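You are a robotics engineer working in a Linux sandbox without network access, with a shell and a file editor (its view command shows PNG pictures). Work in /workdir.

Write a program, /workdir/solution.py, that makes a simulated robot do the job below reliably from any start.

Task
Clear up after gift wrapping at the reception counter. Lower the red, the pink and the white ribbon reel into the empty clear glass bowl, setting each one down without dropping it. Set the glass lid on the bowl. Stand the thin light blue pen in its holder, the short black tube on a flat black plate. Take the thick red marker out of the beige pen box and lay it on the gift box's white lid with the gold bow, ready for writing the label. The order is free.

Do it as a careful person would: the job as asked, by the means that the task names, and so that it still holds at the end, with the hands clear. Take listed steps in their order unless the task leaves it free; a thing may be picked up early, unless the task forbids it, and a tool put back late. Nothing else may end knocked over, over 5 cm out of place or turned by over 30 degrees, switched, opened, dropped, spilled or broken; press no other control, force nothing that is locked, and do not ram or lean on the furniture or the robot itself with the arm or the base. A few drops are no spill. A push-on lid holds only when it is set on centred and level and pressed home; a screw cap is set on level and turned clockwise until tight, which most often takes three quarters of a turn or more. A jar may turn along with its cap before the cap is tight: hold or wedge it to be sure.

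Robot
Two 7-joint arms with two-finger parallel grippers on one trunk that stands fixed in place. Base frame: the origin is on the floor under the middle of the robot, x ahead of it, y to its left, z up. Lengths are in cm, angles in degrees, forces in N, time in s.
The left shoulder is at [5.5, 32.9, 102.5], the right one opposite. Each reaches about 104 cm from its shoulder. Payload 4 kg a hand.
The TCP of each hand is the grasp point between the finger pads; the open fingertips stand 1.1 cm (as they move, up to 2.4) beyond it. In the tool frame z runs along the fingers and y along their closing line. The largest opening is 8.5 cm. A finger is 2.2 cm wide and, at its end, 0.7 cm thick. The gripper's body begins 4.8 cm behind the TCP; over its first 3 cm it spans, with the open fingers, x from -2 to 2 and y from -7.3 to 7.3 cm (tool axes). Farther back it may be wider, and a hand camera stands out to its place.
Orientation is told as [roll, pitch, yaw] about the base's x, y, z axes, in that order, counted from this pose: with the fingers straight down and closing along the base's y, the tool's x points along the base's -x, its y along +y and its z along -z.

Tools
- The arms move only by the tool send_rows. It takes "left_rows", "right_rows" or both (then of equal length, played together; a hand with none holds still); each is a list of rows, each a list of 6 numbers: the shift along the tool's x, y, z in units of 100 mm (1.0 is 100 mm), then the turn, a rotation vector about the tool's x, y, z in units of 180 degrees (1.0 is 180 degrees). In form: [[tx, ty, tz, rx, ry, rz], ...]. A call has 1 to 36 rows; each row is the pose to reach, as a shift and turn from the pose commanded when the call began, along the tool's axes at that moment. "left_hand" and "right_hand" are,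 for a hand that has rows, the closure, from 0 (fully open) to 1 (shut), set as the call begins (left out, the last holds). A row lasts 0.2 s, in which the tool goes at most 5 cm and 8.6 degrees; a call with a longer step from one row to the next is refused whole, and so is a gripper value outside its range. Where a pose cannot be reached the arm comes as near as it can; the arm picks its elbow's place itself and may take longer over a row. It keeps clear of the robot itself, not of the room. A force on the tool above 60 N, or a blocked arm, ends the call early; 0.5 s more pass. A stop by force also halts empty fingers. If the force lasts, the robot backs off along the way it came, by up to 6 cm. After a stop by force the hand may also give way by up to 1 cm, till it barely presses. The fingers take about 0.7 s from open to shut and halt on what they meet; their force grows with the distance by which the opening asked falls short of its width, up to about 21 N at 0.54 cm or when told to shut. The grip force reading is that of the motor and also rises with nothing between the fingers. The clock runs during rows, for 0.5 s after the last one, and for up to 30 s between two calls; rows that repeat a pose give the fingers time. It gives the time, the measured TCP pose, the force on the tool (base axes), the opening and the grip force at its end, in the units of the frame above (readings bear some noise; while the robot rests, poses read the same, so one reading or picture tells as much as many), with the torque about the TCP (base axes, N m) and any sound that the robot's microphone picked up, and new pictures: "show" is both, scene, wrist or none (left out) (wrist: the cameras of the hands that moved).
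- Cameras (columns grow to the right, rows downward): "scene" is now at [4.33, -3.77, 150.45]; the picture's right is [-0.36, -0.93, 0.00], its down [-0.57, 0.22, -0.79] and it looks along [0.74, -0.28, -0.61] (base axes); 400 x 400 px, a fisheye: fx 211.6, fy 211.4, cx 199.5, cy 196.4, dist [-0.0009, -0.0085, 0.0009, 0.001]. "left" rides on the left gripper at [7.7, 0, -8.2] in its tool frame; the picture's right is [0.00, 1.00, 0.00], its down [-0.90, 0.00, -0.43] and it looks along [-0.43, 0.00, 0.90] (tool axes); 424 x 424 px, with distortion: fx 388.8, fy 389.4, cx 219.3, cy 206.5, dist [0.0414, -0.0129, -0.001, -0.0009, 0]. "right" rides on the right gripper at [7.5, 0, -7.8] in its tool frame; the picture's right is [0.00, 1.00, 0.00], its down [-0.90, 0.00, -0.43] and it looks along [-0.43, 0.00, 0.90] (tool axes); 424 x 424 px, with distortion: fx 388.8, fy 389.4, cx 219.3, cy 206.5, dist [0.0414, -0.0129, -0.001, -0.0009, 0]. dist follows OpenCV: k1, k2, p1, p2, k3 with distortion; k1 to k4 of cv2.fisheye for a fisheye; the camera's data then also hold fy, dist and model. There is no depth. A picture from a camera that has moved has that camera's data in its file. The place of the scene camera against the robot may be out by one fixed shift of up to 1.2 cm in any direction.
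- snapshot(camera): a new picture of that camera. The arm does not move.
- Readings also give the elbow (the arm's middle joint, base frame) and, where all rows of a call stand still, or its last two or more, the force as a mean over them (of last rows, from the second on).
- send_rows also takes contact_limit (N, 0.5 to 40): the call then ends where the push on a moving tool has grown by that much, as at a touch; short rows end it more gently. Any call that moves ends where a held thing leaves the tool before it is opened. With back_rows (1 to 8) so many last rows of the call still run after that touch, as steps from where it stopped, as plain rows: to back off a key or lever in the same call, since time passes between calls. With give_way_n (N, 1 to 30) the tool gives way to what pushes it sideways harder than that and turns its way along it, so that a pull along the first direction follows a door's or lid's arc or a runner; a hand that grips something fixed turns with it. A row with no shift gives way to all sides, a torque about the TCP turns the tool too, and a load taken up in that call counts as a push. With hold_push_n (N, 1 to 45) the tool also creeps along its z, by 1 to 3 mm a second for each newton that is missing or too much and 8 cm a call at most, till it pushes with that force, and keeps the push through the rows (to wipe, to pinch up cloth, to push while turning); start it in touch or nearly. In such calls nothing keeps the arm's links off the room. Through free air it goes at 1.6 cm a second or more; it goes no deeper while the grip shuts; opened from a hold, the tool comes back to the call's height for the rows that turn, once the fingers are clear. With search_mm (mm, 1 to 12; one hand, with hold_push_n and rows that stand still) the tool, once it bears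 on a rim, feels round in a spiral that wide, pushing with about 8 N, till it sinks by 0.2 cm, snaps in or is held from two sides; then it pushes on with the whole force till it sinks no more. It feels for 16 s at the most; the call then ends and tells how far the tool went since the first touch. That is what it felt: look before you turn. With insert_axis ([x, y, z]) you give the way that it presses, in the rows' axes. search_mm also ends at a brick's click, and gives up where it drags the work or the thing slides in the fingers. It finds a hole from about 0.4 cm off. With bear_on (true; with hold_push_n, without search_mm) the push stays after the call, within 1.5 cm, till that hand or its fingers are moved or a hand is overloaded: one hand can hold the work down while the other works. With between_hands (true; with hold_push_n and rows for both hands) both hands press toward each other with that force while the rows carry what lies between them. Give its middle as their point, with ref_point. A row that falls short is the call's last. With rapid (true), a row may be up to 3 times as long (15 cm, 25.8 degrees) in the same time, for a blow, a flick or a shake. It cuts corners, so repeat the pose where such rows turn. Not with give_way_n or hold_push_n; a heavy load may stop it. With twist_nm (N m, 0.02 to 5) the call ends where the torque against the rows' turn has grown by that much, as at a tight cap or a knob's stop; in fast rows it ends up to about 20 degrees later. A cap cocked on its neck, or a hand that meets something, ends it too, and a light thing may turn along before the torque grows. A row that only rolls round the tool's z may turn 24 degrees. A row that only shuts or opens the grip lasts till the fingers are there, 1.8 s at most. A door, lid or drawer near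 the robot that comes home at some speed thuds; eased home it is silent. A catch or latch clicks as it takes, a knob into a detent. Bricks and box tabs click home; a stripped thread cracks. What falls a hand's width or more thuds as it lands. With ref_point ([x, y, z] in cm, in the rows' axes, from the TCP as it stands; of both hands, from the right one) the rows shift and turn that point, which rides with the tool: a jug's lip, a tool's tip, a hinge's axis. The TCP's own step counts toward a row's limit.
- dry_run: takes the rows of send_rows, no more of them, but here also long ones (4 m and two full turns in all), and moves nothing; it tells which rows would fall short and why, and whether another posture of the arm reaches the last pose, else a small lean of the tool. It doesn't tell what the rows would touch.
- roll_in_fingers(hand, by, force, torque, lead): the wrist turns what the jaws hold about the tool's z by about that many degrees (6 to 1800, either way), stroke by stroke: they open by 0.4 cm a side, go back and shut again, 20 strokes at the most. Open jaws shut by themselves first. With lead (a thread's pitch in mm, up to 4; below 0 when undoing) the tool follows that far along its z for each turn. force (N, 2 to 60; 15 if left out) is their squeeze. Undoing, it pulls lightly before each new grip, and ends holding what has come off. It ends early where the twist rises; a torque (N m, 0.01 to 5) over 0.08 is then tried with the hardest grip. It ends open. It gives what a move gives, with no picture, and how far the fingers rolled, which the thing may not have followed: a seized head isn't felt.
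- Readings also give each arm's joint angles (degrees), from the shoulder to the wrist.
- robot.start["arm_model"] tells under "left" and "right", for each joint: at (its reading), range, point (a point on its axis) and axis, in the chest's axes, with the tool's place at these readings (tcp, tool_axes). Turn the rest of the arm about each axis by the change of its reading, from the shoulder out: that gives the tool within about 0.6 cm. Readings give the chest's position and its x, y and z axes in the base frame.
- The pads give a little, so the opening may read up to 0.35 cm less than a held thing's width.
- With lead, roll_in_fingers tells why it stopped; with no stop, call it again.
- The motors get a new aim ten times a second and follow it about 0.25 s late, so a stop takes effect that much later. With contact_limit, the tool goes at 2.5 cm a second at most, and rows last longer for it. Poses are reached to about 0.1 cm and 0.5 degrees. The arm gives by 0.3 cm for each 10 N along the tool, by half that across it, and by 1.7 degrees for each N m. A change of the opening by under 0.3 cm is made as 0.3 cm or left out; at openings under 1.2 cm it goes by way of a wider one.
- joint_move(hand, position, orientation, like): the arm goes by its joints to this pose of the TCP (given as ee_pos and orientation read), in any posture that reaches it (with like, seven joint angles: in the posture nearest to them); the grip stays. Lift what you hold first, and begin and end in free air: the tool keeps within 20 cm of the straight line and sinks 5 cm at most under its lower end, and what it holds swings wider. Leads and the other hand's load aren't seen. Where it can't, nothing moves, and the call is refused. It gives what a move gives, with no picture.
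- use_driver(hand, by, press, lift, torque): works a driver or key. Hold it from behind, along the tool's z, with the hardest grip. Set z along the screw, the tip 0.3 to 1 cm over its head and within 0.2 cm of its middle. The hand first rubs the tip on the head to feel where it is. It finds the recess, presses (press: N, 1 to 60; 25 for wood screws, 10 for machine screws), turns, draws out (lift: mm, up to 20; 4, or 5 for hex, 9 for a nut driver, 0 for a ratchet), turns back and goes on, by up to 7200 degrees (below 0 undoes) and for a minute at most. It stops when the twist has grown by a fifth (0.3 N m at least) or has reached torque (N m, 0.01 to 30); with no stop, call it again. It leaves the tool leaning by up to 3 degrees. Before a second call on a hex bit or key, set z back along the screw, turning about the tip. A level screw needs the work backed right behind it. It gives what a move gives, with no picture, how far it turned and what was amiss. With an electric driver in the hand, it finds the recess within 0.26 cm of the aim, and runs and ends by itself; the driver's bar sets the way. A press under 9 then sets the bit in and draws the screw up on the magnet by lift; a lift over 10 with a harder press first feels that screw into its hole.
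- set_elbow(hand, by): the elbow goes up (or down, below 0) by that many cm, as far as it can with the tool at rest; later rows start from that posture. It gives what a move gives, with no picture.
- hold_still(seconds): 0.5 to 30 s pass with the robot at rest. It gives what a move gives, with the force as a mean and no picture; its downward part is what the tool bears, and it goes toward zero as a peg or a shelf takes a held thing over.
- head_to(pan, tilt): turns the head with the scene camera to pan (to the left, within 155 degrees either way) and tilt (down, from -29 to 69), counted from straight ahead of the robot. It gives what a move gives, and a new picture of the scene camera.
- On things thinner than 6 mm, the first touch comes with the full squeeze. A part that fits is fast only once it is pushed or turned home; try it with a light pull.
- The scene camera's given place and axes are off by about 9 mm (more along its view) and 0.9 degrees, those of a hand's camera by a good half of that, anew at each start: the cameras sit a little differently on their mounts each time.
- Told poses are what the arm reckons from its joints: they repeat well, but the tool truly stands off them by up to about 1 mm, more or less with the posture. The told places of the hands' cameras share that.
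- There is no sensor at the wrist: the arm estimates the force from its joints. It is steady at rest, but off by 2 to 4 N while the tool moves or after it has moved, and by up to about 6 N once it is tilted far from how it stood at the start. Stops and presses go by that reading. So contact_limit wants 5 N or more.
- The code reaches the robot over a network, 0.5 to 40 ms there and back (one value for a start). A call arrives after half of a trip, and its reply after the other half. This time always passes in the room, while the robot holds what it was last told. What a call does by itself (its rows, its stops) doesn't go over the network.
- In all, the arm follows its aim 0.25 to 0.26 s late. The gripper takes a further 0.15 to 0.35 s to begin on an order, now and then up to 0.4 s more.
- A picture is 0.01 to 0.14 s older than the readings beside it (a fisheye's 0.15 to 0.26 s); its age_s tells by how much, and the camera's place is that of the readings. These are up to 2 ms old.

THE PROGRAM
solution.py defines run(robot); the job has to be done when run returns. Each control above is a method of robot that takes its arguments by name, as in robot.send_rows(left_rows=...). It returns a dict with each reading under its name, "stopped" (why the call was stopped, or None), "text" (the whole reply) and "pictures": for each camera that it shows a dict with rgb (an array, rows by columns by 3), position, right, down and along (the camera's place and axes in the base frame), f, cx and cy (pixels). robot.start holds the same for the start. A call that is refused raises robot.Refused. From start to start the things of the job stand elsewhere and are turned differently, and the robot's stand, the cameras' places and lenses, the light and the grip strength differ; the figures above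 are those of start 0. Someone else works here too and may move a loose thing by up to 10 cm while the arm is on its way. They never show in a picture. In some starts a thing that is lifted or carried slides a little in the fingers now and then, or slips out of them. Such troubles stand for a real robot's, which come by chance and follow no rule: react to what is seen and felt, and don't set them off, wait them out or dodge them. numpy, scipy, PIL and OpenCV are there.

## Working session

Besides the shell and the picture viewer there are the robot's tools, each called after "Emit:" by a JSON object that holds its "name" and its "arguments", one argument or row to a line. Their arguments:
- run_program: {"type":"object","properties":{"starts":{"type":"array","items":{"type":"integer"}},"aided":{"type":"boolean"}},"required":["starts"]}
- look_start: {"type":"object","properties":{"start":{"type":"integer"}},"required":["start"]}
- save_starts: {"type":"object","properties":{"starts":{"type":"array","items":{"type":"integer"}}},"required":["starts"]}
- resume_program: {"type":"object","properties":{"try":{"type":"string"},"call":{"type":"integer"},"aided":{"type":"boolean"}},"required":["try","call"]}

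Start 0 reads:
time: 0.0
left_ee_pos: [37.36, 33.54, 112.94]
left_orientation: [0.1, 0.0, 0.0]
left_wrist_force: [0.0, 0.0, 0.0]
left_moment: [0.0, 0.0, 0.0]
left_opening: 8.51
left_gripper_force: 0.1
left_joint angles: [-106.1, -12.9, -85.4, 89.8, -12.8, 91.2, -159.4]
left_elbow: [7.7, 23.1, 143.44]
right_ee_pos: [31.1, -21.11, 128.01]
right_orientation: [0.0, 0.0, 0.0]
right_wrist_force: [0.0, 0.0, 0.0]
right_moment: [0.0, 0.0, 0.0]
right_opening: 8.51
right_gripper_force: 0.1
right_joint angles: [34.2, -0.5, 9.1, 63.2, 0.1, 117.2, 154.9]
right_elbow: [6.11, -33.6, 144.61]
chest position: [0.01, 0.01, 102.48]
chest axes: [[1.0, -0.0002, 0.0], [0.0002, 1.0, 0.0], [0.0, 0.0, 1.0]]
head pan, tilt: [-20.8, 37.6]
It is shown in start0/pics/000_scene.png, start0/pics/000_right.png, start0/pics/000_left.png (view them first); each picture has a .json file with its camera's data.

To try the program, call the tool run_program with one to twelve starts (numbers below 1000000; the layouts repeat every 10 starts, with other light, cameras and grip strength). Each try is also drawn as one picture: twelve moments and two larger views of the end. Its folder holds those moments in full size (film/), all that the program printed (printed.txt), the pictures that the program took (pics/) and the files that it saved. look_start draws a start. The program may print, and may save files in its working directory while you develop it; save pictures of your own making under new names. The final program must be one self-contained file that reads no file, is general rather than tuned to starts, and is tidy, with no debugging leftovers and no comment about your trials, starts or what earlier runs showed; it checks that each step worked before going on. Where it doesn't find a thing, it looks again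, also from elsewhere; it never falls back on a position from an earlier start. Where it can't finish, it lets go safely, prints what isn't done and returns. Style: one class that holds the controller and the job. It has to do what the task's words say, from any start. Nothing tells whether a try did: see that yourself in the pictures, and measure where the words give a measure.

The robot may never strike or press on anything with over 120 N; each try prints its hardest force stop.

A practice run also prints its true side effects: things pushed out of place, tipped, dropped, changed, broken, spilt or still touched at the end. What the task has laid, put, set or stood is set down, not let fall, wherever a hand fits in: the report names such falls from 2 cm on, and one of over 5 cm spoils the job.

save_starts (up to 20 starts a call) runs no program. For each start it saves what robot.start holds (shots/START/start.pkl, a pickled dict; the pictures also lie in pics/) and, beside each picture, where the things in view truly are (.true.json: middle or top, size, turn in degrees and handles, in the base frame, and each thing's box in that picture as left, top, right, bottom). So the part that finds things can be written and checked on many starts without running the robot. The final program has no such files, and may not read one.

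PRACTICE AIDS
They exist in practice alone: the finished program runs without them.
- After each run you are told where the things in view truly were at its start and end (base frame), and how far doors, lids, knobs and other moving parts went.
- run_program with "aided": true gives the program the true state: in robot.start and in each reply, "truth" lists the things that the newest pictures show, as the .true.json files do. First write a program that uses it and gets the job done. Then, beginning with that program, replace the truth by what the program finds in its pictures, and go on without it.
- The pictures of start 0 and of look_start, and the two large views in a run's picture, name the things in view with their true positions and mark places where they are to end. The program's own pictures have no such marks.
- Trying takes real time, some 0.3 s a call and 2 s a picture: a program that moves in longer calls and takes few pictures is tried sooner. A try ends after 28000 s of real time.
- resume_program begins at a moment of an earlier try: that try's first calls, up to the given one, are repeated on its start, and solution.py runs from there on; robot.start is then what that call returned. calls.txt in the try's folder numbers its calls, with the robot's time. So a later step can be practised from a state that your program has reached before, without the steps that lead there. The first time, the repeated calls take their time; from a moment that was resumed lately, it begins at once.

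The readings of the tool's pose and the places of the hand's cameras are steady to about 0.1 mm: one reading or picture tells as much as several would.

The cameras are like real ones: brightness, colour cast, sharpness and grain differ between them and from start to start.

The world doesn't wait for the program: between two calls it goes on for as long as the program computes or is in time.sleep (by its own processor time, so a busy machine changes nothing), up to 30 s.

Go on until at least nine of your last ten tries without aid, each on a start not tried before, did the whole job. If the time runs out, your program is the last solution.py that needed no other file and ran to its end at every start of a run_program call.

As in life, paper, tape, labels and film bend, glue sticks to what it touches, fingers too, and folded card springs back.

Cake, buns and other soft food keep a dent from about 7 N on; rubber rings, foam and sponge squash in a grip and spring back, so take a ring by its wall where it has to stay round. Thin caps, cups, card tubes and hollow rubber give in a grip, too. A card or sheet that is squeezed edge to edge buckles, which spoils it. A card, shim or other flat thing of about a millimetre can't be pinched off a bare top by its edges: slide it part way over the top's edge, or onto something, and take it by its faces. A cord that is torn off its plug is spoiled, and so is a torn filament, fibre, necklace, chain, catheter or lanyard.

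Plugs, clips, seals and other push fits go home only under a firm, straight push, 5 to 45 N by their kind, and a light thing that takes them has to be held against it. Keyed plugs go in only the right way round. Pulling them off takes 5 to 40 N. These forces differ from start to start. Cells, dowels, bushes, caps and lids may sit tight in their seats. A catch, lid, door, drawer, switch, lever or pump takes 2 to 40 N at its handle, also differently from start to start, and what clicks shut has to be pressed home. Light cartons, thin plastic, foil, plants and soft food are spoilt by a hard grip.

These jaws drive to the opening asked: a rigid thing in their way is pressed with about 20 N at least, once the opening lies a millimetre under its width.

```bash
cd /workdir; ls -laR . | head -60; cat start0/pics/*.json; nproc; free -g; python3 -V; python3 -c "import cv2, scipy, numpy; print(cv2.__version__, scipy.__version__, numpy.__version__)"
```

```text
.:
total 16
drwxr-xr-x  4 agent agent 4096 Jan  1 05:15 .
drwxr-xr-x 22 root  root  4096 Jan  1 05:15 ..
drwxr-xr-x  2 agent agent 4096 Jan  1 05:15 pics
drwxr-xr-x  3 agent agent 4096 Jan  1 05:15 start0

./pics:
total 8
drwxr-xr-x 2 agent agent 4096 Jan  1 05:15 .
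drwxr-xr-x 4 agent agent 4096 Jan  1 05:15 ..

./start0:
total 12
drwxr-xr-x 3 agent agent 4096 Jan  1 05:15 .
drwxr-xr-x 4 agent agent 4096 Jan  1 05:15 ..
drwxr-xr-x 2 agent agent 4096 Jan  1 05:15 pics

./start0/pics:
total 748
drwxr-xr-x 2 agent agent   4096 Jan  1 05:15 .
drwxr-xr-x 3 agent agent   4096 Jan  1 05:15 ..
-rw-r--r-- 1 agent agent    270 Jan  1  1970 000_left.json
-rw-r--r-- 1 agent agent 241647 Jan  1  1970 000_left.png
-rw-r--r-- 1 agent agent    271 Jan  1  1970 000_right.json
-rw-r--r-- 1 agent agent 232544 Jan  1  1970 000_right.png
-rw-r--r-- 1 agent agent    271 Jan  1  1970 000_scene.json
-rw-r--r-- 1 agent agent 266287 Jan  1  1970 000_scene.png
{"position": [29.78, 33.55, 121.11], "right": [-0.0006, 1.0, 0.0023], "down": [0.9033, -0.0005, 0.429], "along": [0.429, 0.0024, -0.9033], "f": 388.8, "cx": 219.3, "cy": 206.5, "fy": 389.4, "dist": [0.0414, -0.0129, -0.001, -0.0009, 0], "model": "radial", "age_s": 0.03}{"position": [23.57, -21.19, 135.76], "right": [-0.0015, 1.0, 0.0016], "down": [0.9032, 0.0007, 0.4291], "along": [0.4291, 0.002, -0.9032], "f": 388.8, "cx": 219.3, "cy": 206.5, "fy": 389.4, "dist": [0.0414, -0.0129, -0.001, -0.0009, 0], "model": "radial", "age_s": 0.04}{"position": [4.33, -3.77, 150.45], "right": [-0.3556, -0.9346, 0.0], "down": [-0.5705, 0.217, -0.7921], "along": [0.7404, -0.2817, -0.6104], "f": 211.6, "cx": 199.5, "cy": 196.4, "fy": 211.4, "dist": [-0.0009, -0.0085, 0.0009, 0.001], "model": "fisheye", "age_s": 0.252}2
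               total        used        free      shared  buff/cache   available
Mem:               3           0           3           0           0           3
Swap:              0           0           0
Python 3.13.15
4.12.0 1.16.1 2.3.5
```

View /workdir/start0/pics/000_scene.png

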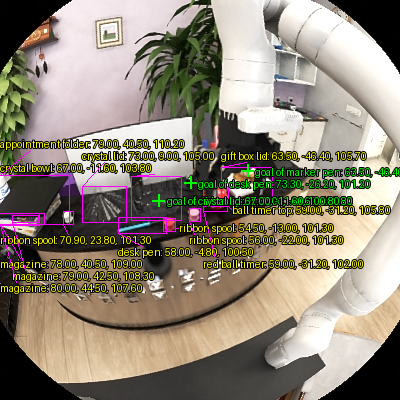

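View /workdir/start0/pics/000_right.png

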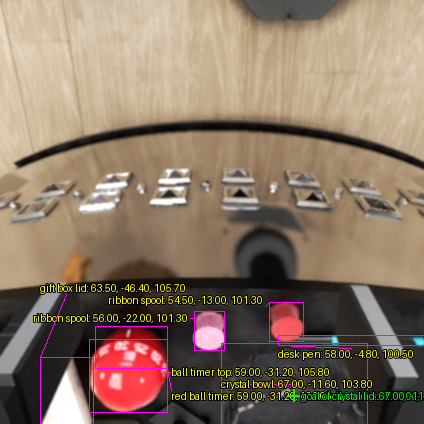

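View /workdir/start0/pics/000_left.png

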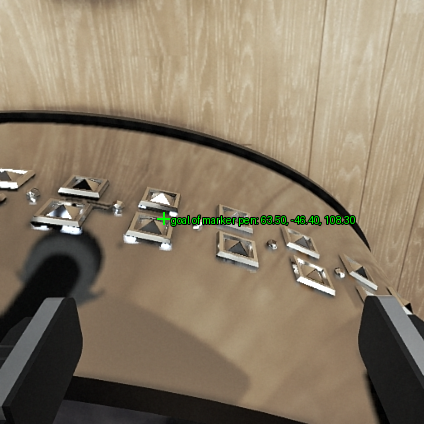

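Emit:
{"name": "save_starts", "arguments": {
  "starts": [0,1,2,3,4,5,6,7,8,9,10,11,12,13,14,15,16,17,18,19]
}}

```text
shots/0: start.pkl, pics/000_scene.true.json, pics/000_right.true.json, pics/000_left.true.json
shots/1: start.pkl, pics/000_scene.true.json, pics/000_right.true.json, pics/000_left.true.json
shots/2: start.pkl, pics/000_scene.true.json, pics/000_right.true.json, pics/000_left.true.json
shots/3: start.pkl, pics/000_scene.true.json, pics/000_right.true.json, pics/000_left.true.json
shots/4: start.pkl, pics/000_scene.true.json, pics/000_right.true.json, pics/000_left.true.json
shots/5: start.pkl, pics/000_scene.true.json, pics/000_right.true.json, pics/000_left.true.json
shots/6: start.pkl, pics/000_scene.true.json, pics/000_right.true.json, pics/000_left.true.json
shots/7: start.pkl, pics/000_scene.true.json, pics/000_right.true.json, pics/000_left.true.json
shots/8: start.pkl, pics/000_scene.true.json, pics/000_right.true.json, pics/000_left.true.json
shots/9: start.pkl, pics/000_scene.true.json, pics/000_right.true.json, pics/000_left.true.json
shots/10: start.pkl, pics/000_scene.true.json, pics/000_right.true.json, pics/000_left.true.json
shots/11: start.pkl, pics/000_scene.true.json, pics/000_right.true.json, pics/000_left.true.json
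shots/12: start.pkl, pics/000_scene.true.json, pics/000_right.true.json, pics/000_left.true.json
shots/13: start.pkl, pics/000_scene.true.json, pics/000_right.true.json, pics/000_left.true.json
shots/14: start.pkl, pics/000_scene.true.json, pics/000_right.true.json, pics/000_left.true.json
shots/15: start.pkl, pics/000_scene.true.json, pics/000_right.true.json, pics/000_left.true.json
shots/16: start.pkl, pics/000_scene.true.json, pics/000_right.true.json, pics/000_left.true.json
shots/17: start.pkl, pics/000_scene.true.json, pics/000_right.true.json, pics/000_left.true.json
shots/18: start.pkl, pics/000_scene.true.json, pics/000_right.true.json, pics/000_left.true.json
shots/19: start.pkl, pics/000_scene.true.json, pics/000_right.true.json, pics/000_left.true.json
```

Emit:
{"name": "look_start", "arguments": {
  "start": 1
}}

```text
time: 0.0
left_ee_pos: [37.39, 33.54, 112.91]
left_orientation: [0.0, 0.0, 0.0]
left_wrist_force: [0.0, 0.0, 0.0]
left_moment: [0.0, 0.0, 0.0]
left_opening: 8.51
left_gripper_force: 0.1
left_joint angles: [111.9, -36.5, 64.3, 92.8, 33.4, 102.6, 135.3]
left_elbow: [16.01, 55.49, 136.61]
right_ee_pos: [28.96, -24.07, 127.97]
right_orientation: [0.1, -0.1, -0.1]
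right_wrist_force: [0.0, 0.0, 0.0]
right_moment: [0.0, 0.0, 0.0]
right_opening: 8.51
right_gripper_force: 0.1
right_joint angles: [52.7, -6.0, 26.2, 67.8, 2.9, 117.4, 154.6]
right_elbow: [4.0, -36.6, 144.42]
chest position: [0.0, 0.01, 102.48]
chest axes: [[1.0, -0.0002, 0.0], [0.0002, 1.0, 0.0], [0.0, 0.0, 1.0]]
head pan, tilt: [1.3, 26.1]
pictures: runs/002_start1/pics/000_scene.png, runs/002_start1/pics/000_right.png, runs/002_start1/pics/000_left.png
```

```bash
cd /workdir; ls . runs shots shots/0 shots/0/pics; cat shots/0/pics/000_scene.true.json; echo; python3 -c "
import pickle
s=pickle.load(open('shots/0/start.pkl','rb'))
for k,v in s.items():
    if k=='pictures':
        for c,p in v.items(): print(c,{a:(b if a!='rgb' else b.shape) for a,b in p.items()})
    else: print(k,repr(v))
"
```

```text
.:
pics
runs
shots
start0

runs:
002_start1

shots:
0
1
10
11
12
13
14
15
16
17
18
19
2
3
4
5
6
7
8
9

shots/0:
pics
start.pkl

shots/0/pics:
000_left.json
000_left.png
000_left.true.json
000_right.json
000_right.png
000_right.true.json
000_scene.json
000_scene.png
000_scene.true.json
{"time_s": 0.0, "things": [{"name": "ribbon spool", "centre": [54.5, -13.0, 101.3], "size": [3.6, 3.6, 2.6], "yaw": -90.0, "tilt": 0, "foot_top_z": [100.0, 102.6], "box": [163, 218, 175, 231]}, {"name": "crystal bowl", "centre": [67.0, -11.6, 103.8], "size": [17.6, 17.2, 7.5], "yaw": -90.0, "tilt": 0, "foot_top_z": [100.0, 107.5], "box": [131, 176, 181, 220]}, {"name": "ribbon spool", "centre": [56.0, -22.0, 101.3], "size": [3.6, 3.6, 2.6], "yaw": -90.0, "tilt": 0, "foot_top_z": [100.0, 102.6], "box": [189, 208, 200, 221]}, {"name": "ribbon spool", "centre": [70.9, 23.8, 101.3], "size": [3.6, 3.6, 2.6], "yaw": 5.0, "tilt": 0, "foot_top_z": [100.0, 102.6], "box": [63, 211, 73, 224]}, {"name":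 "crystal lid", "centre": [73.0, 9.0, 105.0], "size": [17.6, 17.6, 10.0], "yaw": -90.0, "tilt": 0, "foot_top_z": [100.0, 110.0], "handles": [[73.0, 9.0, 108.2]], "box": [82, 186, 126, 222]}, {"name": "desk pen", "centre": [58.0, -4.8, 100.5], "size": [1.0, 1.0, 17.5], "yaw": 0.0, "tilt": 90, "foot_top_z": [100.0, 101.0], "box": [118, 217, 166, 233]}, {"name": "penstand", "top": [73.3, -26.2, 101.2], "size": [1.0, 1.0], "yaw": -134.0}, {"name": "gift box lid", "centre": [63.5, -46.4, 105.7], "size": [17.8, 12.8, 4.6], "yaw": -85.0, "tilt": 0, "foot_top_z": [103.4, 108.0], "box": [221, 167, 272, 199]}, {"name": "ball timer top", "centre": [59.0, -31.2, 105.8], "handles": [[59.0, -31.2, 106.2]], "moves": "turns", "axis": [0.0, 0.0, -1.0], "pivot": [59.0, -31.2, 104.0], "now": 0.0, "shut_open": [0.0, 330.0], "box": [203, 186, 228, 206]}, {"name": "red ball timer", "centre": [59.0, -31.2, 102.0], "size": [8.6, 8.6, 4.0], "yaw": -90.0, "tilt": 0, "foot_top_z": [100.0, 104.0], "box": [203, 199, 227, 211]}, {"name": "magazine", "centre": [78.0, 40.5, 109.0], "size": [21.0, 28.0, 0.7], "yaw": -15.0, "tilt": 0, "foot_top_z": [108.7, 109.4], "box": [-4, 213, 44, 224]}, {"name": "appointment folder", "centre": [79.0, 40.5, 110.2], "size": [24.0, 31.0, 1.6], "yaw": -16.0, "tilt": 0, "foot_top_z": [109.4, 111.0], "box": [-8, 175, 69, 224]}, {"name": "magazine", "centre": [79.0, 42.5, 108.3], "size": [21.0, 28.0, 0.7], "yaw": -24.0, "tilt": 0, "foot_top_z": [108.0, 108.7], "box": [12, 215, 38, 222]}, {"name": "magazine", "centre": [80.0, 44.5, 107.6], "size": [21.0, 28.0, 0.7], "yaw": -15.0, "tilt": 0, "foot_top_z": [107.3, 108.0], "box": [-7, 213, 39, 225]}]}
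stopped None
text 'time: 0.0\nleft_ee_pos: [37.36, 33.54, 112.94]\nleft_orientation: [0.1, 0.0, 0.0]\nleft_wrist_force: [0.0, 0.0, 0.0]\nleft_moment: [0.0, 0.0, 0.0]\nleft_opening: 8.51\nleft_gripper_force: 0.1\nleft_joint angles: [-106.1, -12.9, -85.4, 89.8, -12.8, 91.2, -159.4]\nleft_elbow: [7.7, 23.1, 143.44]\nright_ee_pos: [31.1, -21.11, 128.01]\nright_orientation: [0.0, 0.0, 0.0]\nright_wrist_force: [0.0, 0.0, 0.0]\nright_moment: [0.0, 0.0, 0.0]\nright_opening: 8.51\nright_gripper_force: 0.1\nright_joint angles: [34.2, -0.5, 9.1, 63.2, 0.1, 117.2, 154.9]\nright_elbow: [6.11, -33.6, 144.61]\nchest position: [0.01, 0.01, 102.48]\nchest axes: [[1.0, -0.0002, 0.0], [0.0002, 1.0, 0.0], [0.0, 0.0, 1.0]]\nhead pan, tilt: [-20.8, 37.6]'
time 0.0
left_ee_pos [37.36, 33.54, 112.94]
left_orientation [0.1, 0.0, 0.0]
left_wrist_force [0.0, 0.0, 0.0]
left_moment [0.0, 0.0, 0.0]
left_opening 8.51
left_gripper_force 0.1
left_joint angles [-106.1, -12.9, -85.4, 89.8, -12.8, 91.2, -159.4]
left_elbow [7.7, 23.1, 143.44]
right_ee_pos [31.1, -21.11, 128.01]
right_orientation [0.0, 0.0, 0.0]
right_wrist_force [0.0, 0.0, 0.0]
right_moment [0.0, 0.0, 0.0]
right_opening 8.51
right_gripper_force 0.1
right_joint angles [34.2, -0.5, 9.1, 63.2, 0.1, 117.2, 154.9]
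right_elbow [6.11, -33.6, 144.61]
chest position [0.01, 0.01, 102.48]
chest axes [[1.0, -0.0002, 0.0], [0.0002, 1.0, 0.0], [0.0, 0.0, 1.0]]
head pan, tilt [-20.8, 37.6]
scene {'position': array([  4.33,  -3.77, 150.45]), 'right': array([-0.3556, -0.9346,  0.    ]), 'down': array([-0.5705,  0.217 , -0.7921]), 'along': array([ 0.7404, -0.2817, -0.6104]), 'f': 211.6, 'cx': 199.5, 'cy': 196.4, 'fy': 211.4, 'dist': array([-0.0009, -0.0085,  0.0009,  0.001 ]), 'model': 'fisheye', 'age_s': 0.252, 'rgb': (400, 400, 3)}
right {'position': array([ 23.57, -21.19, 135.76]), 'right': array([-0.0015,  1.    ,  0.0016]), 'down': array([9.032e-01, 7.000e-04, 4.291e-01]), 'along': array([ 0.4291,  0.002 , -0.9032]), 'f': 388.8, 'cx': 219.3, 'cy': 206.5, 'fy': 389.4, 'dist': array([ 0.0414, -0.0129, -0.001 , -0.0009,  0.    ]), 'model': 'radial', 'age_s': 0.04, 'rgb': (424, 424, 3)}
left {'position': array([ 29.78,  33.55, 121.11]), 'right': array([-6.0e-04,  1.0e+00,  2.3e-03]), 'down': array([ 9.033e-01, -5.000e-04,  4.290e-01]), 'along': array([ 0.429 ,  0.0024, -0.9033]), 'f': 388.8, 'cx': 219.3, 'cy': 206.5, 'fy': 389.4, 'dist': array([ 0.0414, -0.0129, -0.001 , -0.0009,  0.    ]), 'model': 'radial', 'age_s': 0.03, 'rgb': (424, 424, 3)}
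arm_model {'left': {'at': [-106.14, -12.9, -85.38, 89.81, -12.78, 91.22, -159.38], 'range': [[-175.0, 175.0], [-126.0, 126.0], [-175.0, 175.0], [2.0, 145.0], [-175.0, 175.0], [-117.0, 117.0], [-175.0, 175.0]], 'point': [[6.0, 33.0, -12.84], [5.48, 32.85, 0.0], [6.18, 28.16, 20.51], [7.7, 23.07, 40.87], [27.43, 29.82, 41.17], [37.35, 33.53, 41.4], [37.35, 33.53, 24.65]], 'axis': [[0.0, 0.0, -1.0], [-0.9606, -0.278, 0.0], [0.0621, -0.2144, 0.9748], [-0.3474, 0.9109, 0.2225], [0.9359, 0.3517, 0.0213], [-0.3518, 0.9361, 0.0013], [-0.0006, 0.0012, -1.0]], 'slides': [False, False, False, False, False, False, False], 'tcp': [37.34, 33.55, 10.45], 'tool_axes': [[-1.0, 0.0003, 0.0006], [0.0003, 1.0, 0.0012], [-0.0006, 0.0012, -1.0]]}, 'right': {'at': [34.23, -0.48, 9.08, 63.25, 0.05, 117.24, 154.91], 'range': [[-175.0, 175.0], [-126.0, 126.0], [-175.0, 175.0], [2.0, 145.0], [-175.0, 175.0], [-117.0, 117.0], [-175.0, 175.0]], 'point': [[6.0, -33.0, -12.84], [6.3, -33.44, 0.0], [6.52, -34.07, 21.04], [6.1, -33.59, 42.08], [22.61, -25.15, 51.61], [31.14, -21.14, 56.46], [31.12, -21.12, 39.71]], 'axis': [[0.0, 0.0, 1.0], [-0.5625, 0.8268, 0.0], [0.0069, 0.0047, -1.0], [-0.4249, 0.9052, 0.0013], [-0.8052, -0.3773, -0.4575], [-0.4245, 0.9054, 0.0005], [0.0005, -0.0003, 1.0]], 'slides': [False, False, False, False, False, False, False], 'tcp': [31.11, -21.11, 25.51], 'tool_axes': [[-1.0, -0.0006, 0.0005], [-0.0006, 1.0, 0.0003], [-0.0005, 0.0003, -1.0]]}}
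```

View /workdir/runs/002_start1/pics/000_scene.png

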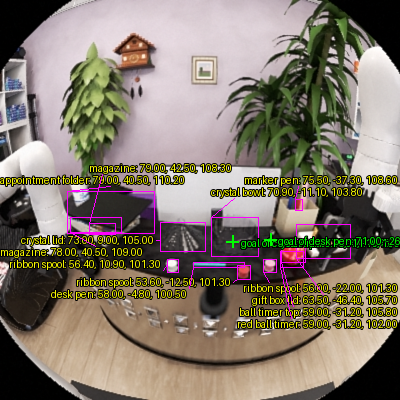

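```bash
cd /workdir; cat > tab.py <<'E'
import json,pickle,glob
for s in range(20):
    st=pickle.load(open(f'shots/{s}/start.pkl','rb'))
    print('==',s,st['left_ee_pos'],st['right_ee_pos'],st['head pan, tilt'],st['chest position'],st['pictures']['scene']['position'])
    seen=set()
    for c in ('scene','right','left'):
        for t in json.load(open(f'shots/{s}/pics/000_{c}.true.json'))['things']:
            key=(t['name'],tuple(t.get('centre',t.get('top'))))
            if key in seen or t['name'] in('magazine','ball timer top'): continue
            seen.add(key)
            if s<11: print('   ',t['name'],t.get('centre',t.get('top')),t.get('size'),t.get('yaw'),t.get('tilt'),t.get('foot_top_z'))
E
python3 tab.py
python3 -c "
from PIL import Image
W=Image.new('RGB',(2000,1600))
for s in range(20):
    W.paste(Image.open(f'shots/{s}/pics/000_scene.png'),((s%5)*400,(s//5)*400))
W.save('pics/all.png')
"
```

```text
== 0 [37.36, 33.54, 112.94] [31.1, -21.11, 128.01] [-20.8, 37.6] [0.01, 0.01, 102.48] [  4.33  -3.77 150.45]
    ribbon spool [54.5, -13.0, 101.3] [3.6, 3.6, 2.6] -90.0 0 [100.0, 102.6]
    crystal bowl [67.0, -11.6, 103.8] [17.6, 17.2, 7.5] -90.0 0 [100.0, 107.5]
    ribbon spool [56.0, -22.0, 101.3] [3.6, 3.6, 2.6] -90.0 0 [100.0, 102.6]
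    ribbon spool [70.9, 23.8, 101.3] [3.6, 3.6, 2.6] 5.0 0 [100.0, 102.6]
    crystal lid [73.0, 9.0, 105.0] [17.6, 17.6, 10.0] -90.0 0 [100.0, 110.0]
    desk pen [58.0, -4.8, 100.5] [1.0, 1.0, 17.5] 0.0 90 [100.0, 101.0]
    penstand [73.3, -26.2, 101.2] [1.0, 1.0] -134.0 None None
    gift box lid [63.5, -46.4, 105.7] [17.8, 12.8, 4.6] -85.0 0 [103.4, 108.0]
    red ball timer [59.0, -31.2, 102.0] [8.6, 8.6, 4.0] -90.0 0 [100.0, 104.0]
    appointment folder [79.0, 40.5, 110.2] [24.0, 31.0, 1.6] -16.0 0 [109.4, 111.0]
== 1 [37.39, 33.54, 112.91] [28.96, -24.07, 127.97] [1.3, 26.1] [0.0, 0.01, 102.48] [  5.81   0.25 152.69]
    ribbon spool [53.6, -12.5, 101.3] [3.6, 3.6, 2.6] -133.0 0 [100.0, 102.6]
    crystal bowl [70.9, -11.1, 103.8] [17.6, 17.2, 7.5] 169.0 0 [100.0, 107.5]
    ribbon spool [56.0, -22.0, 101.3] [3.6, 3.6, 2.6] -90.0 0 [100.0, 102.6]
    ribbon spool [56.4, 10.9, 101.3] [3.6, 3.6, 2.6] -21.0 0 [100.0, 102.6]
    crystal lid [73.0, 9.0, 105.0] [17.6, 17.6, 10.0] -90.0 0 [100.0, 110.0]
    desk pen [58.0, -4.8, 100.5] [1.0, 1.0, 17.5] 0.0 90 [100.0, 101.0]
    penstand [71.0, -26.5, 101.2] [1.0, 1.0] -90.0 None None
    marker pen [75.5, -37.3, 108.6] [1.8, 1.8, 16.5] -90.0 0 [100.4, 116.9]
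    gift box lid [63.5, -46.4, 105.7] [17.8, 12.8, 4.6] -85.0 0 [103.4, 108.0]
    red ball timer [59.0, -31.2, 102.0] [8.6, 8.6, 4.0] -90.0 0 [100.0, 104.0]
    appointment folder [79.0, 40.5, 110.2] [24.0, 31.0, 1.6] -16.0 0 [109.4, 111.0]
== 2 [37.37, 33.56, 112.93] [28.43, -24.58, 127.96] [-18.1, 16.5] [0.0, 0.01, 102.5] [  5.54  -3.63 154.61]
    ribbon spool [57.7, -15.9, 101.3] [3.6, 3.6, 2.6] 46.0 0 [100.0, 102.6]
    crystal bowl [72.0, -11.6, 103.8] [17.6, 17.2, 7.5] -90.0 0 [100.0, 107.5]
    ribbon spool [61.0, -22.0, 101.3] [3.6, 3.6, 2.6] -90.0 0 [100.0, 102.6]
    ribbon spool [60.1, 8.6, 101.3] [3.6, 3.6, 2.6] -157.0 0 [100.0, 102.6]
    crystal lid [75.6, 9.6, 105.0] [17.6, 17.6, 10.0] -173.0 0 [100.0, 110.0]
    desk pen [63.0, -4.8, 100.5] [1.0, 1.0, 17.5] 0.0 90 [100.0, 101.0]
    penstand [74.4, -26.2, 101.2] [1.0, 1.0] 71.0 None None
    gift box lid [68.5, -46.3, 105.7] [17.8, 12.8, 4.6] -85.0 0 [103.4, 108.0]
    red ball timer [64.0, -31.2, 102.0] [8.6, 8.6, 4.0] -90.0 0 [100.0, 104.0]
== 3 [37.4, 33.49, 112.95] [32.4, -19.12, 127.94] [-11.4, 43.8] [-0.0, -0.01, 102.47] [  4.21  -1.99 149.35]
    ribbon spool [59.5, -13.0, 101.3] [3.6, 3.6, 2.6] -90.0 0 [100.0, 102.6]
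    crystal bowl [72.0, -11.6, 103.8] [17.6, 17.2, 7.5] -90.0 0 [100.0, 107.5]
    ribbon spool [61.0, -22.0, 101.3] [3.6, 3.6, 2.6] -90.0 0 [100.0, 102.6]
    ribbon spool [58.5, -3.9, 101.3] [3.6, 3.6, 2.6] -14.0 0 [100.0, 102.6]
    crystal lid [80.3, 10.2, 105.0] [17.6, 17.6, 10.0] 167.0 0 [100.0, 110.0]
    desk pen [63.0, -4.8, 100.5] [1.0, 1.0, 17.5] 0.0 90 [100.0, 101.0]
    penstand [76.0, -26.5, 101.2] [1.0, 1.0] -90.0 None None
    gift box lid [68.5, -46.4, 105.7] [17.8, 12.8, 4.6] -85.0 0 [103.4, 108.0]
    red ball timer [64.0, -31.2, 102.0] [8.6, 8.6, 4.0] -90.0 0 [100.0, 104.0]
== 4 [37.39, 33.55, 112.94] [32.98, -18.11, 128.0] [-3.8, 42.2] [0.02, 0.03, 102.48] [  4.56  -0.67 149.63]
    ribbon spool [58.0, -10.4, 101.3] [3.6, 3.6, 2.6] 4.0 0 [100.0, 102.6]
    crystal bowl [75.7, -12.0, 103.8] [17.6, 17.2, 7.5] -177.0 0 [100.0, 107.5]
    ribbon spool [62.9, -21.1, 101.3] [3.6, 3.6, 2.6] -28.0 0 [100.0, 102.6]
    ribbon spool [86.6, 22.2, 101.3] [3.6, 3.6, 2.6] 156.0 0 [100.0, 102.6]
    crystal lid [78.0, 9.0, 105.0] [17.6, 17.6, 10.0] -90.0 0 [100.0, 110.0]
    desk pen [63.0, -4.8, 100.5] [1.0, 1.0, 17.5] 0.0 90 [100.0, 101.0]
    penstand [78.6, -26.5, 101.2] [1.0, 1.0] 102.0 None None
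    gift box lid [68.5, -46.4, 105.7] [17.8, 12.8, 4.6] -85.0 0 [103.4, 108.0]
    red ball timer [64.0, -31.2, 102.0] [8.6, 8.6, 4.0] -90.0 0 [100.0, 104.0]
== 5 [37.41, 33.58, 112.87] [32.28, -19.33, 127.96] [-12.8, 17.9] [0.0, -0.0, 102.49] [  5.8   -2.59 154.33]
    ribbon spool [53.4, -9.0, 101.3] [3.6, 3.6, 2.6] -172.0 0 [100.0, 102.6]
    crystal bowl [67.0, -11.6, 103.8] [17.6, 17.2, 7.5] -90.0 0 [100.0, 107.5]
    ribbon spool [68.5, -24.5, 101.3] [3.6, 3.6, 2.6] -1.0 0 [100.0, 102.6]
    ribbon spool [73.8, 21.5, 101.3] [3.6, 3.6, 2.6] 67.0 0 [100.0, 102.6]
    crystal lid [73.0, 9.0, 105.0] [17.6, 17.6, 10.0] -90.0 0 [100.0, 110.0]
    desk pen [58.0, -4.8, 100.5] [1.0, 1.0, 17.5] 0.0 90 [100.0, 101.0]
    penstand [75.7, -27.0, 101.2] [1.0, 1.0] 18.0 None None
    gift box lid [63.5, -46.4, 105.7] [17.8, 12.8, 4.6] -85.0 0 [103.4, 108.0]
    red ball timer [59.0, -31.2, 102.0] [8.6, 8.6, 4.0] -90.0 0 [100.0, 104.0]
    appointment folder [79.0, 40.5, 110.2] [24.0, 31.0, 1.6] -16.0 0 [109.4, 111.0]
== 6 [37.38, 33.53, 112.9] [27.54, -25.64, 127.85] [-13.1, 52.8] [0.0, 0.01, 102.47] [  3.09  -2.03 147.85]
    ribbon spool [52.7, -15.2, 101.3] [3.6, 3.6, 2.6] 74.0 0 [100.0, 102.6]
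    crystal bowl [67.0, -11.6, 103.8] [17.6, 17.2, 7.5] -90.0 0 [100.0, 107.5]
    ribbon spool [56.0, -22.0, 101.3] [3.6, 3.6, 2.6] -90.0 0 [100.0, 102.6]
    ribbon spool [53.0, -6.6, 101.3] [3.6, 3.6, 2.6] 14.0 0 [100.0, 102.6]
    crystal lid [73.0, 9.0, 105.0] [17.6, 17.6, 10.0] -90.0 0 [100.0, 110.0]
    desk pen [58.0, -4.8, 100.5] [1.0, 1.0, 17.5] 0.0 90 [100.0, 101.0]
    penstand [76.8, -26.4, 101.2] [1.0, 1.0] 105.0 None None
    marker pen [75.5, -37.3, 108.6] [1.8, 1.8, 16.5] -90.0 0 [100.4, 116.9]
    gift box lid [63.5, -46.4, 105.7] [17.8, 12.8, 4.6] -85.0 0 [103.4, 108.0]
    red ball timer [59.0, -31.2, 102.0] [8.6, 8.6, 4.0] -90.0 0 [100.0, 104.0]
    appointment folder [79.0, 40.5, 110.2] [24.0, 31.0, 1.6] -16.0 0 [109.4, 111.0]
== 7 [37.35, 33.53, 112.89] [28.39, -24.69, 127.92] [-30.4, 38.3] [0.01, 0.01, 102.48] [  3.5   -5.34 150.33]
    ribbon spool [54.5, -18.0, 101.3] [3.6, 3.6, 2.6] -90.0 0 [100.0, 102.6]
    crystal bowl [67.0, -16.6, 103.8] [17.6, 17.2, 7.5] -90.0 0 [100.0, 107.5]
    ribbon spool [56.0, -27.0, 101.3] [3.6, 3.6, 2.6] -90.0 0 [100.0, 102.6]
    ribbon spool [60.9, 21.0, 101.3] [3.6, 3.6, 2.6] -34.0 0 [100.0, 102.6]
    crystal lid [73.0, 4.0, 105.0] [17.6, 17.6, 10.0] -90.0 0 [100.0, 110.0]
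    desk pen [58.0, -9.8, 100.5] [1.0, 1.0, 17.5] 0.0 90 [100.0, 101.0]
    penstand [73.8, -31.0, 101.2] [1.0, 1.0] 129.0 None None
    gift box lid [63.5, -51.4, 105.7] [17.8, 12.8, 4.6] -85.0 0 [103.4, 108.0]
    red ball timer [59.0, -36.2, 102.0] [8.6, 8.6, 4.0] -90.0 0 [100.0, 104.0]
    appointment folder [79.0, 35.5, 110.2] [24.0, 31.0, 1.6] -16.0 0 [109.4, 111.0]
    style book [81.0, 40.7, 105.5] [21.0, 28.0, 2.2] -18.0 0 [104.4, 106.6]
== 8 [37.33, 33.55, 112.99] [30.71, -21.75, 128.0] [-19.7, 49.0] [-0.0, 0.01, 102.47] [  3.27  -3.17 148.46]
    ribbon spool [59.5, -13.0, 101.3] [3.6, 3.6, 2.6] -90.0 0 [100.0, 102.6]
    crystal bowl [72.0, -11.6, 103.8] [17.6, 17.2, 7.5] -90.0 0 [100.0, 107.5]
    ribbon spool [61.0, -22.0, 101.3] [3.6, 3.6, 2.6] -90.0 0 [100.0, 102.6]
    ribbon spool [71.5, 24.8, 101.3] [3.6, 3.6, 2.6] -152.0 0 [100.0, 102.6]
    crystal lid [78.0, 9.0, 105.0] [17.6, 17.6, 10.0] -90.0 0 [100.0, 110.0]
    desk pen [63.0, -4.8, 100.5] [1.0, 1.0, 17.5] 0.0 90 [100.0, 101.0]
    penstand [81.6, -26.2, 101.2] [1.0, 1.0] 134.0 None None
    gift box lid [68.5, -46.3, 105.7] [17.8, 12.8, 4.6] -85.0 0 [103.4, 108.0]
    red ball timer [64.0, -31.2, 102.0] [8.6, 8.6, 4.0] -90.0 0 [100.0, 104.0]
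== 9 [37.38, 33.57, 112.93] [30.01, -22.75, 127.97] [3.5, 44.3] [-0.01, -0.0, 102.47] [  4.35   0.61 149.25]
    ribbon spool [53.1, -9.1, 101.3] [3.6, 3.6, 2.6] 111.0 0 [100.0, 102.6]
    crystal bowl [70.6, -10.7, 103.8] [17.6, 17.2, 7.5] -93.0 0 [100.0, 107.5]
    ribbon spool [56.9, -20.0, 101.3] [3.6, 3.6, 2.6] 45.0 0 [100.0, 102.6]
    ribbon spool [76.8, 22.7, 101.3] [3.6, 3.6, 2.6] -153.0 0 [100.0, 102.6]
    crystal lid [73.0, 9.0, 105.0] [17.6, 17.6, 10.0] -90.0 0 [100.0, 110.0]
    desk pen [58.0, -4.8, 100.5] [1.0, 1.0, 17.5] 0.0 90 [100.0, 101.0]
    penstand [71.0, -26.5, 101.2] [1.0, 1.0] -90.0 None None
    marker pen [75.5, -37.3, 108.6] [1.8, 1.8, 16.5] -90.0 0 [100.4, 116.9]
    gift box lid [63.5, -46.4, 105.7] [17.8, 12.8, 4.6] -85.0 0 [103.4, 108.0]
    red ball timer [59.0, -31.2, 102.0] [8.6, 8.6, 4.0] -90.0 0 [100.0, 104.0]
    appointment folder [79.0, 40.5, 110.2] [24.0, 31.0, 1.6] -16.0 0 [109.4, 111.0]
== 10 [37.36, 33.54, 112.93] [32.53, -18.8, 127.98] [-18.8, 36.8] [-0.02, -0.01, 102.48] [  4.52  -3.44 150.61]
    ribbon spool [54.5, -13.0, 101.3] [3.6, 3.6, 2.6] -90.0 0 [100.0, 102.6]
    crystal bowl [67.0, -11.6, 103.8] [17.6, 17.2, 7.5] -90.0 0 [100.0, 107.5]
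    ribbon spool [56.0, -22.0, 101.3] [3.6, 3.6, 2.6] -90.0 0 [100.0, 102.6]
    ribbon spool [70.9, 23.8, 101.3] [3.6, 3.6, 2.6] 5.0 0 [100.0, 102.6]
    crystal lid [73.0, 9.0, 105.0] [17.6, 17.6, 10.0] -90.0 0 [100.0, 110.0]
    desk pen [58.0, -4.8, 100.5] [1.0, 1.0, 17.5] 0.0 90 [100.0, 101.0]
    penstand [73.3, -26.2, 101.2] [1.0, 1.0] -134.0 None None
    gift box lid [63.5, -46.4, 105.7] [17.8, 12.8, 4.6] -85.0 0 [103.4, 108.0]
    red ball timer [59.0, -31.2, 102.0] [8.6, 8.6, 4.0] -90.0 0 [100.0, 104.0]
    appointment folder [79.0, 40.5, 110.2] [24.0, 31.0, 1.6] -16.0 0 [109.4, 111.0]
== 11 [37.4, 33.52, 112.93] [28.84, -24.16, 127.96] [-22.5, 45.0] [-0.01, -0.01, 102.49] [  3.53  -3.78 149.13]
== 12 [37.41, 33.57, 112.95] [31.18, -21.06, 128.0] [-1.9, 37.6] [-0.02, -0.0, 102.47] [  5.01  -0.36 150.45]
== 13 [37.35, 33.55, 112.92] [28.54, -24.39, 127.97] [-5.3, 31.0] [-0.02, 0.01, 102.48] [  5.48  -1.03 151.72]
== 14 [37.38, 33.56, 112.91] [32.32, -19.13, 128.02] [-20.6, 41.8] [0.01, -0.0, 102.48] [  3.97  -3.6  149.7 ]
== 15 [49.89, 33.51, 112.97] [29.13, -23.85, 128.03] [-2.0, 15.6] [-0.01, 0.01, 102.49] [  6.12  -0.4  154.81]
== 16 [37.31, 33.51, 112.98] [28.0, -25.12, 127.92] [0.1, 22.3] [-0.02, -0.0, 102.49] [5.9700e+00 2.0000e-02 1.5344e+02]
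== 17 [37.35, 33.57, 112.91] [29.6, -23.16, 127.96] [0.1, 26.5] [0.01, -0.0, 102.46] [5.7900e+00 2.0000e-02 1.5259e+02]
== 18 [37.32, 33.52, 112.9] [30.72, -21.71, 127.97] [-14.1, 47.9] [0.0, -0.01, 102.49] [  3.65  -2.33 148.63]
== 19 [37.37, 33.51, 112.91] [31.11, -21.17, 128.01] [-27.8, 25.7] [0.01, -0.02, 102.47] [  4.51  -5.32 152.75]
```

View /workdir/pics/all.png

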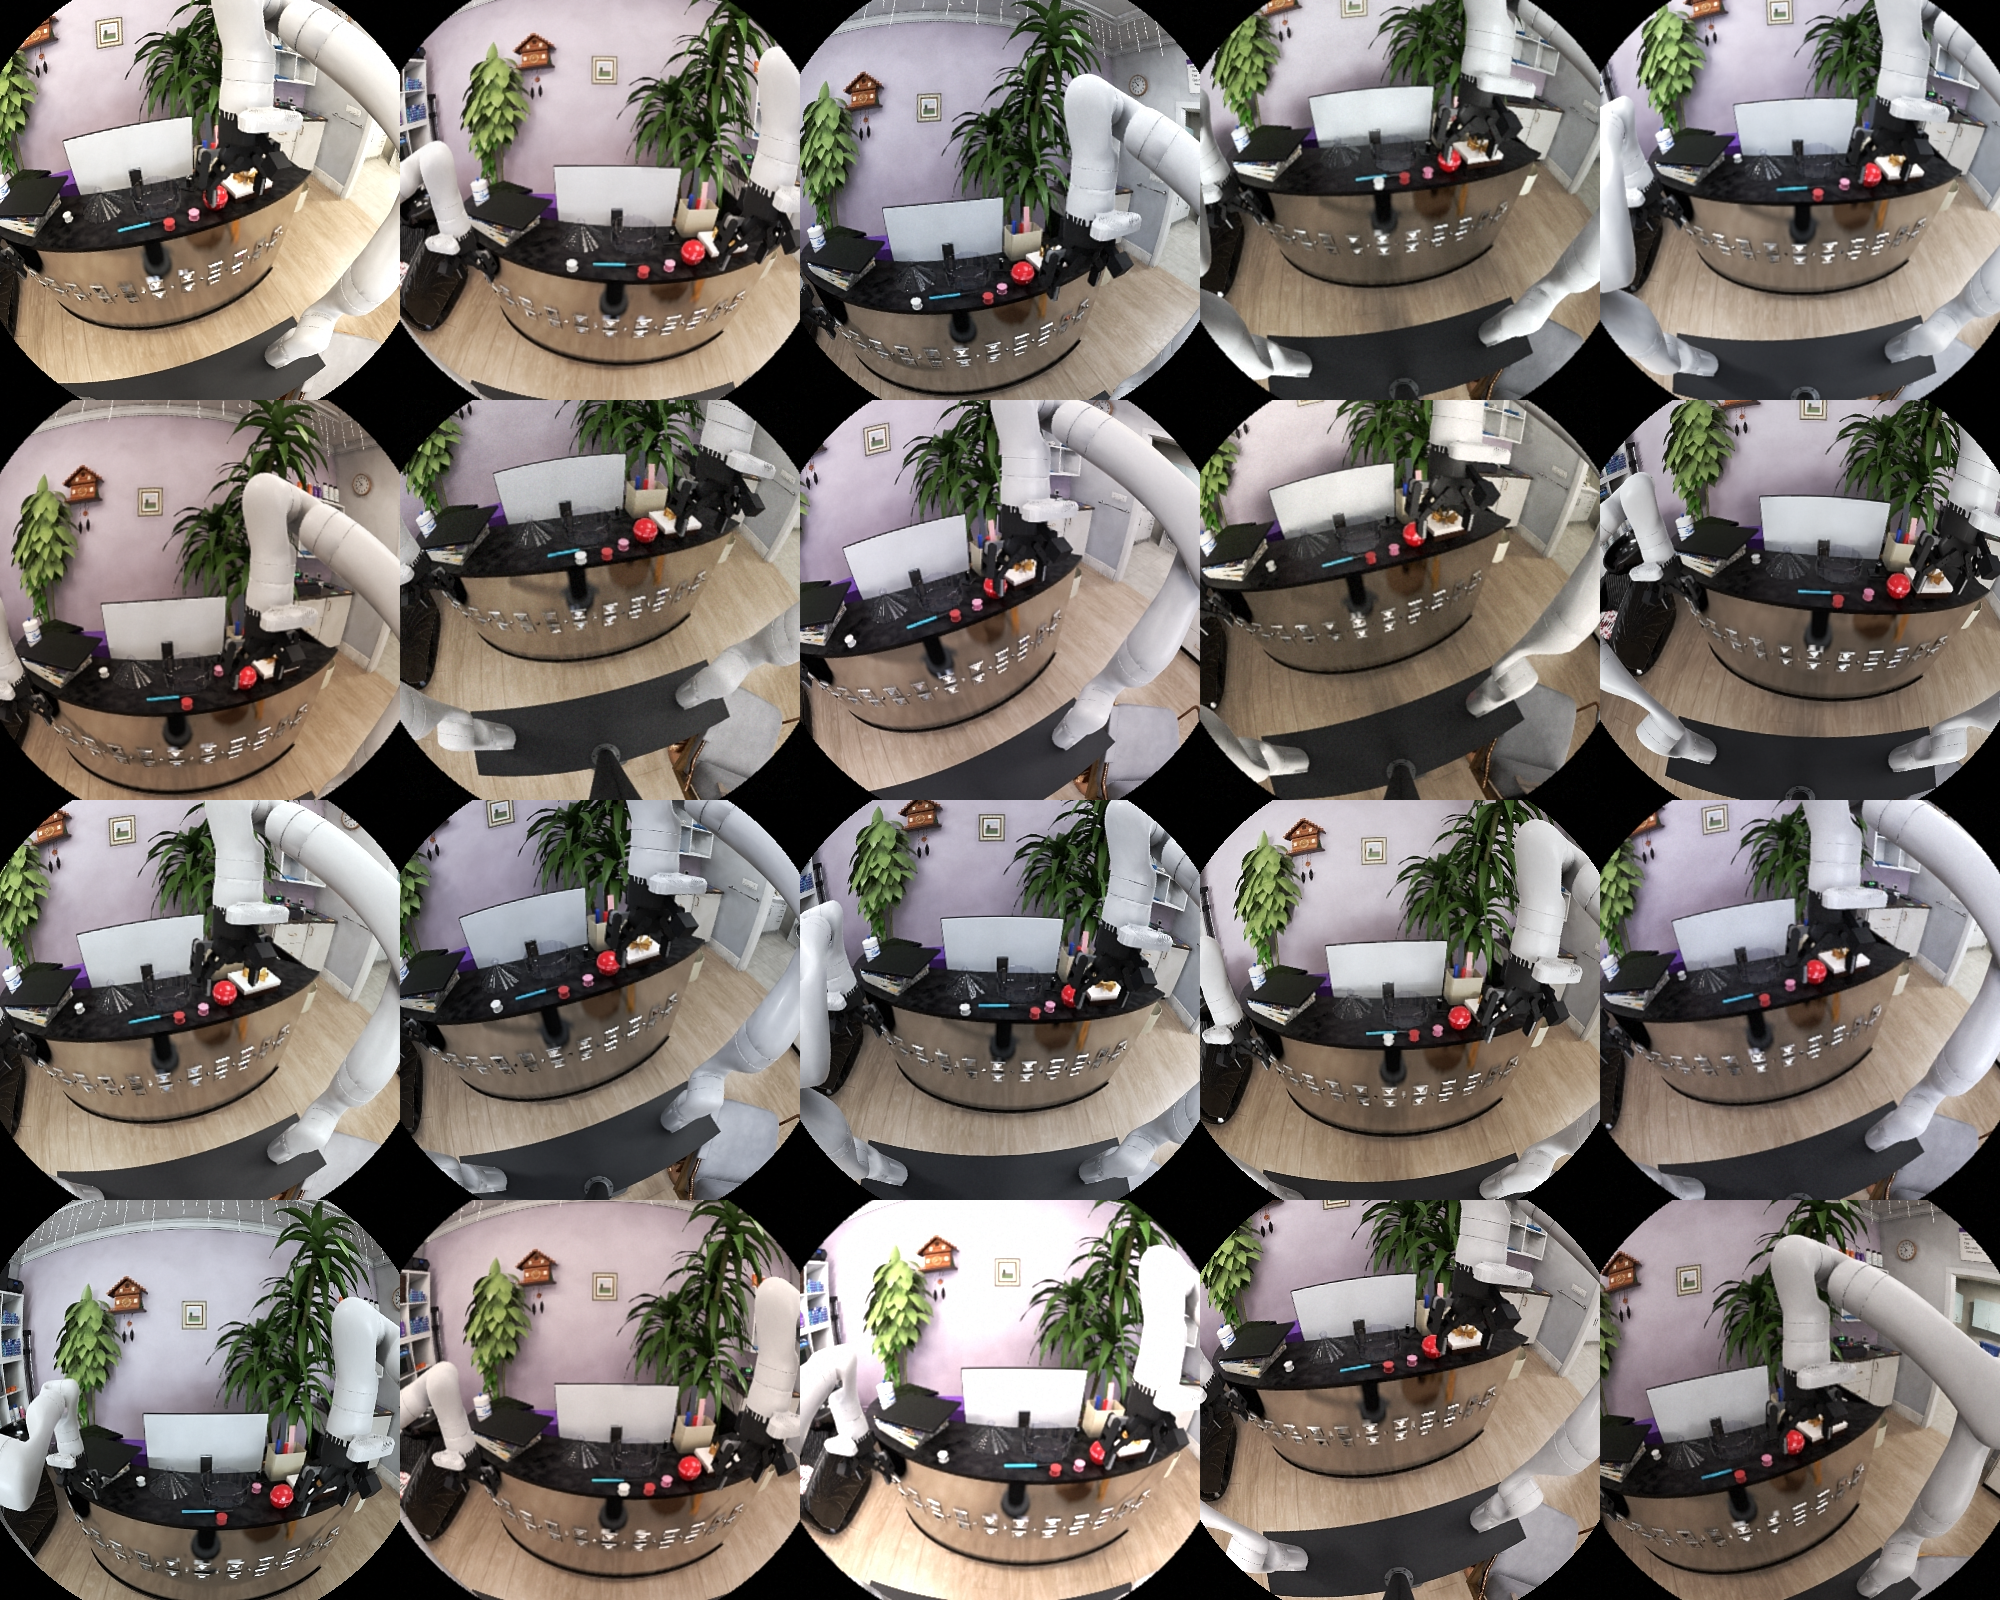

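```bash
cd /workdir; mkdir -p dev; cat > dev/base.py <<'E'
import numpy as np, cv2, pickle
from scipy.spatial.transform import Rotation as Rot
R0 = np.diag([-1., 1., -1.])
def rpy2R(o): return Rot.from_euler('xyz', o, degrees=True).as_matrix() @ R0
def R2rpy(R): return Rot.from_matrix(R @ R0).as_euler('xyz', degrees=True)
def tool(az, tilt, spin=180.):
    """fingers lean by tilt from straight down toward azimuth az; spin 180: camera on top"""
    return Rot.from_euler('z', az, degrees=True).as_matrix() @ Rot.from_euler('y', -tilt, degrees=True).as_matrix() @ R0 @ Rot.from_euler('z', spin, degrees=True).as_matrix()
class Ctl:
    def __init__(s, robot):
        s.r = robot; s.last = robot.start; s.cmd = {}; s.n = 0; s.shots = []
        for h in ('left', 'right'): s.sync(h)
    def pose(s, h): return np.array(s.last[h + '_ee_pos']), rpy2R(s.last[h + '_orientation'])
    def sync(s, h): s.cmd[h] = s.pose(h)
    def rows(s, h, p, R, step=4.0, ang=7.5):
        p0, Ra = s.cmd[h]
        d = Ra.T @ (np.array(p) - p0); w = Rot.from_matrix(Ra.T @ R).as_rotvec(degrees=True)
        n = max(1, int(np.ceil(max(np.linalg.norm(d) / step, np.linalg.norm(w) / ang))))
        return [list(d * k / n / 10) + list(w * k / n / 180) for k in range(1, n + 1)]
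    def move(s, h, p, R=None, grip=None, step=4.0, hold=0, **kw):
        if R is None: R = s.cmd[h][1]
        rows = s.rows(h, p, R, step); rows += [rows[-1]] * hold
        a = {h + '_rows': [[float(x) for x in r] for r in rows]}
        if grip is not None: a[h + '_hand'] = grip
        s.last = s.r.send_rows(**a, **kw)
        s.cmd[h] = (np.array(p, float), R)
        q, Q = s.pose(h)
        e = np.linalg.norm(q - p); ea = Rot.from_matrix(Q.T @ R).magnitude() * 57.3
        print(h, 'to', np.round(p, 1), 'err %.2f %.2f' % (e, ea), s.last['stopped'], s.last[h + '_joint angles'], s.last[h + '_wrist_force'], s.last[h+'_opening'])
        if s.last['stopped'] or e > 1 or ea > 3:
            print(s.last['text'][:400]); s.sync(h)
        return s.last
    def jm(s, h, p, R, like=None):
        kw = {} if like is None else {'like': like}
        s.last = s.r.joint_move(hand=h, position=[float(x) for x in p], orientation=[float(x) for x in R2rpy(R)], **kw)
        s.sync(h); print(h, 'jm', s.last[h + '_ee_pos'], s.last[h + '_joint angles'], s.last['time'], s.last['stopped'])
    def snap(s, cam, tag=''):
        r = s.r.snapshot(camera=cam)
        p = dict(r['pictures'][cam]); p['tag'] = tag; p['cam'] = cam; p['truth'] = r.get('truth')
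        if cam != 'scene': p['pose'] = s.pose(cam); p['opening'] = s.last[cam + '_opening']
        s.shots.append(p)
        return p
    def view(s, h, target, dist, az, tilt, spin=180., tag=''):
        R = tool(az, tilt, spin)
        along = R @ np.array([-0.43, 0, 0.903])
        cam = np.array(target) - dist * along
        s.move(h, cam - R @ np.array([7.6, 0, -8.0]), R, hold=1)
        return s.snap(h, tag)
    def save(s, name): pickle.dump(s.shots, open(name, 'wb'))
E
cat > dev/ex1.py <<'E'
def run(robot):
    c = Ctl(robot)
    c.jm('right', [45, -33, 130], tool(0, 45), [0, 0, 0, 100, 0, 40, 0])
    c.jm('left', [45, 33, 130], tool(0, 45), [0, 0, 0, 100, 0, 40, 0])
    r = robot.head_to(pan=0, tilt=38); print(r['text'])
    c.snap('scene')
    c.view('right', [63, -46, 104], 35, 0, 50, tag='gift')
    c.view('right', [75, -36, 108], 32, 0, 55, tag='penbox')
    c.view('right', [73, -26, 100], 30, 10, 45, tag='holder')
    c.view('right', [67, -12, 100], 38, 15, 45, tag='bowl')
    c.view('right', [58, -8, 100], 32, 15, 35, tag='pen')
    c.view('right', [67, -12, 103], 32, 15, 70, tag='bowl low')
    c.move('right', [45, -33, 130], tool(0, 45))
    c.view('left', [73, 9, 100], 38, -15, 45, tag='lid')
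    c.view('left', [73, 9, 105], 30, -15, 70, tag='lid low')
    c.view('left', [72, 22, 100], 38, -5, 50, tag='white')
    c.save('ex1.pkl')
E
cat dev/base.py dev/ex1.py > solution.py
```

```text
(no output)
```

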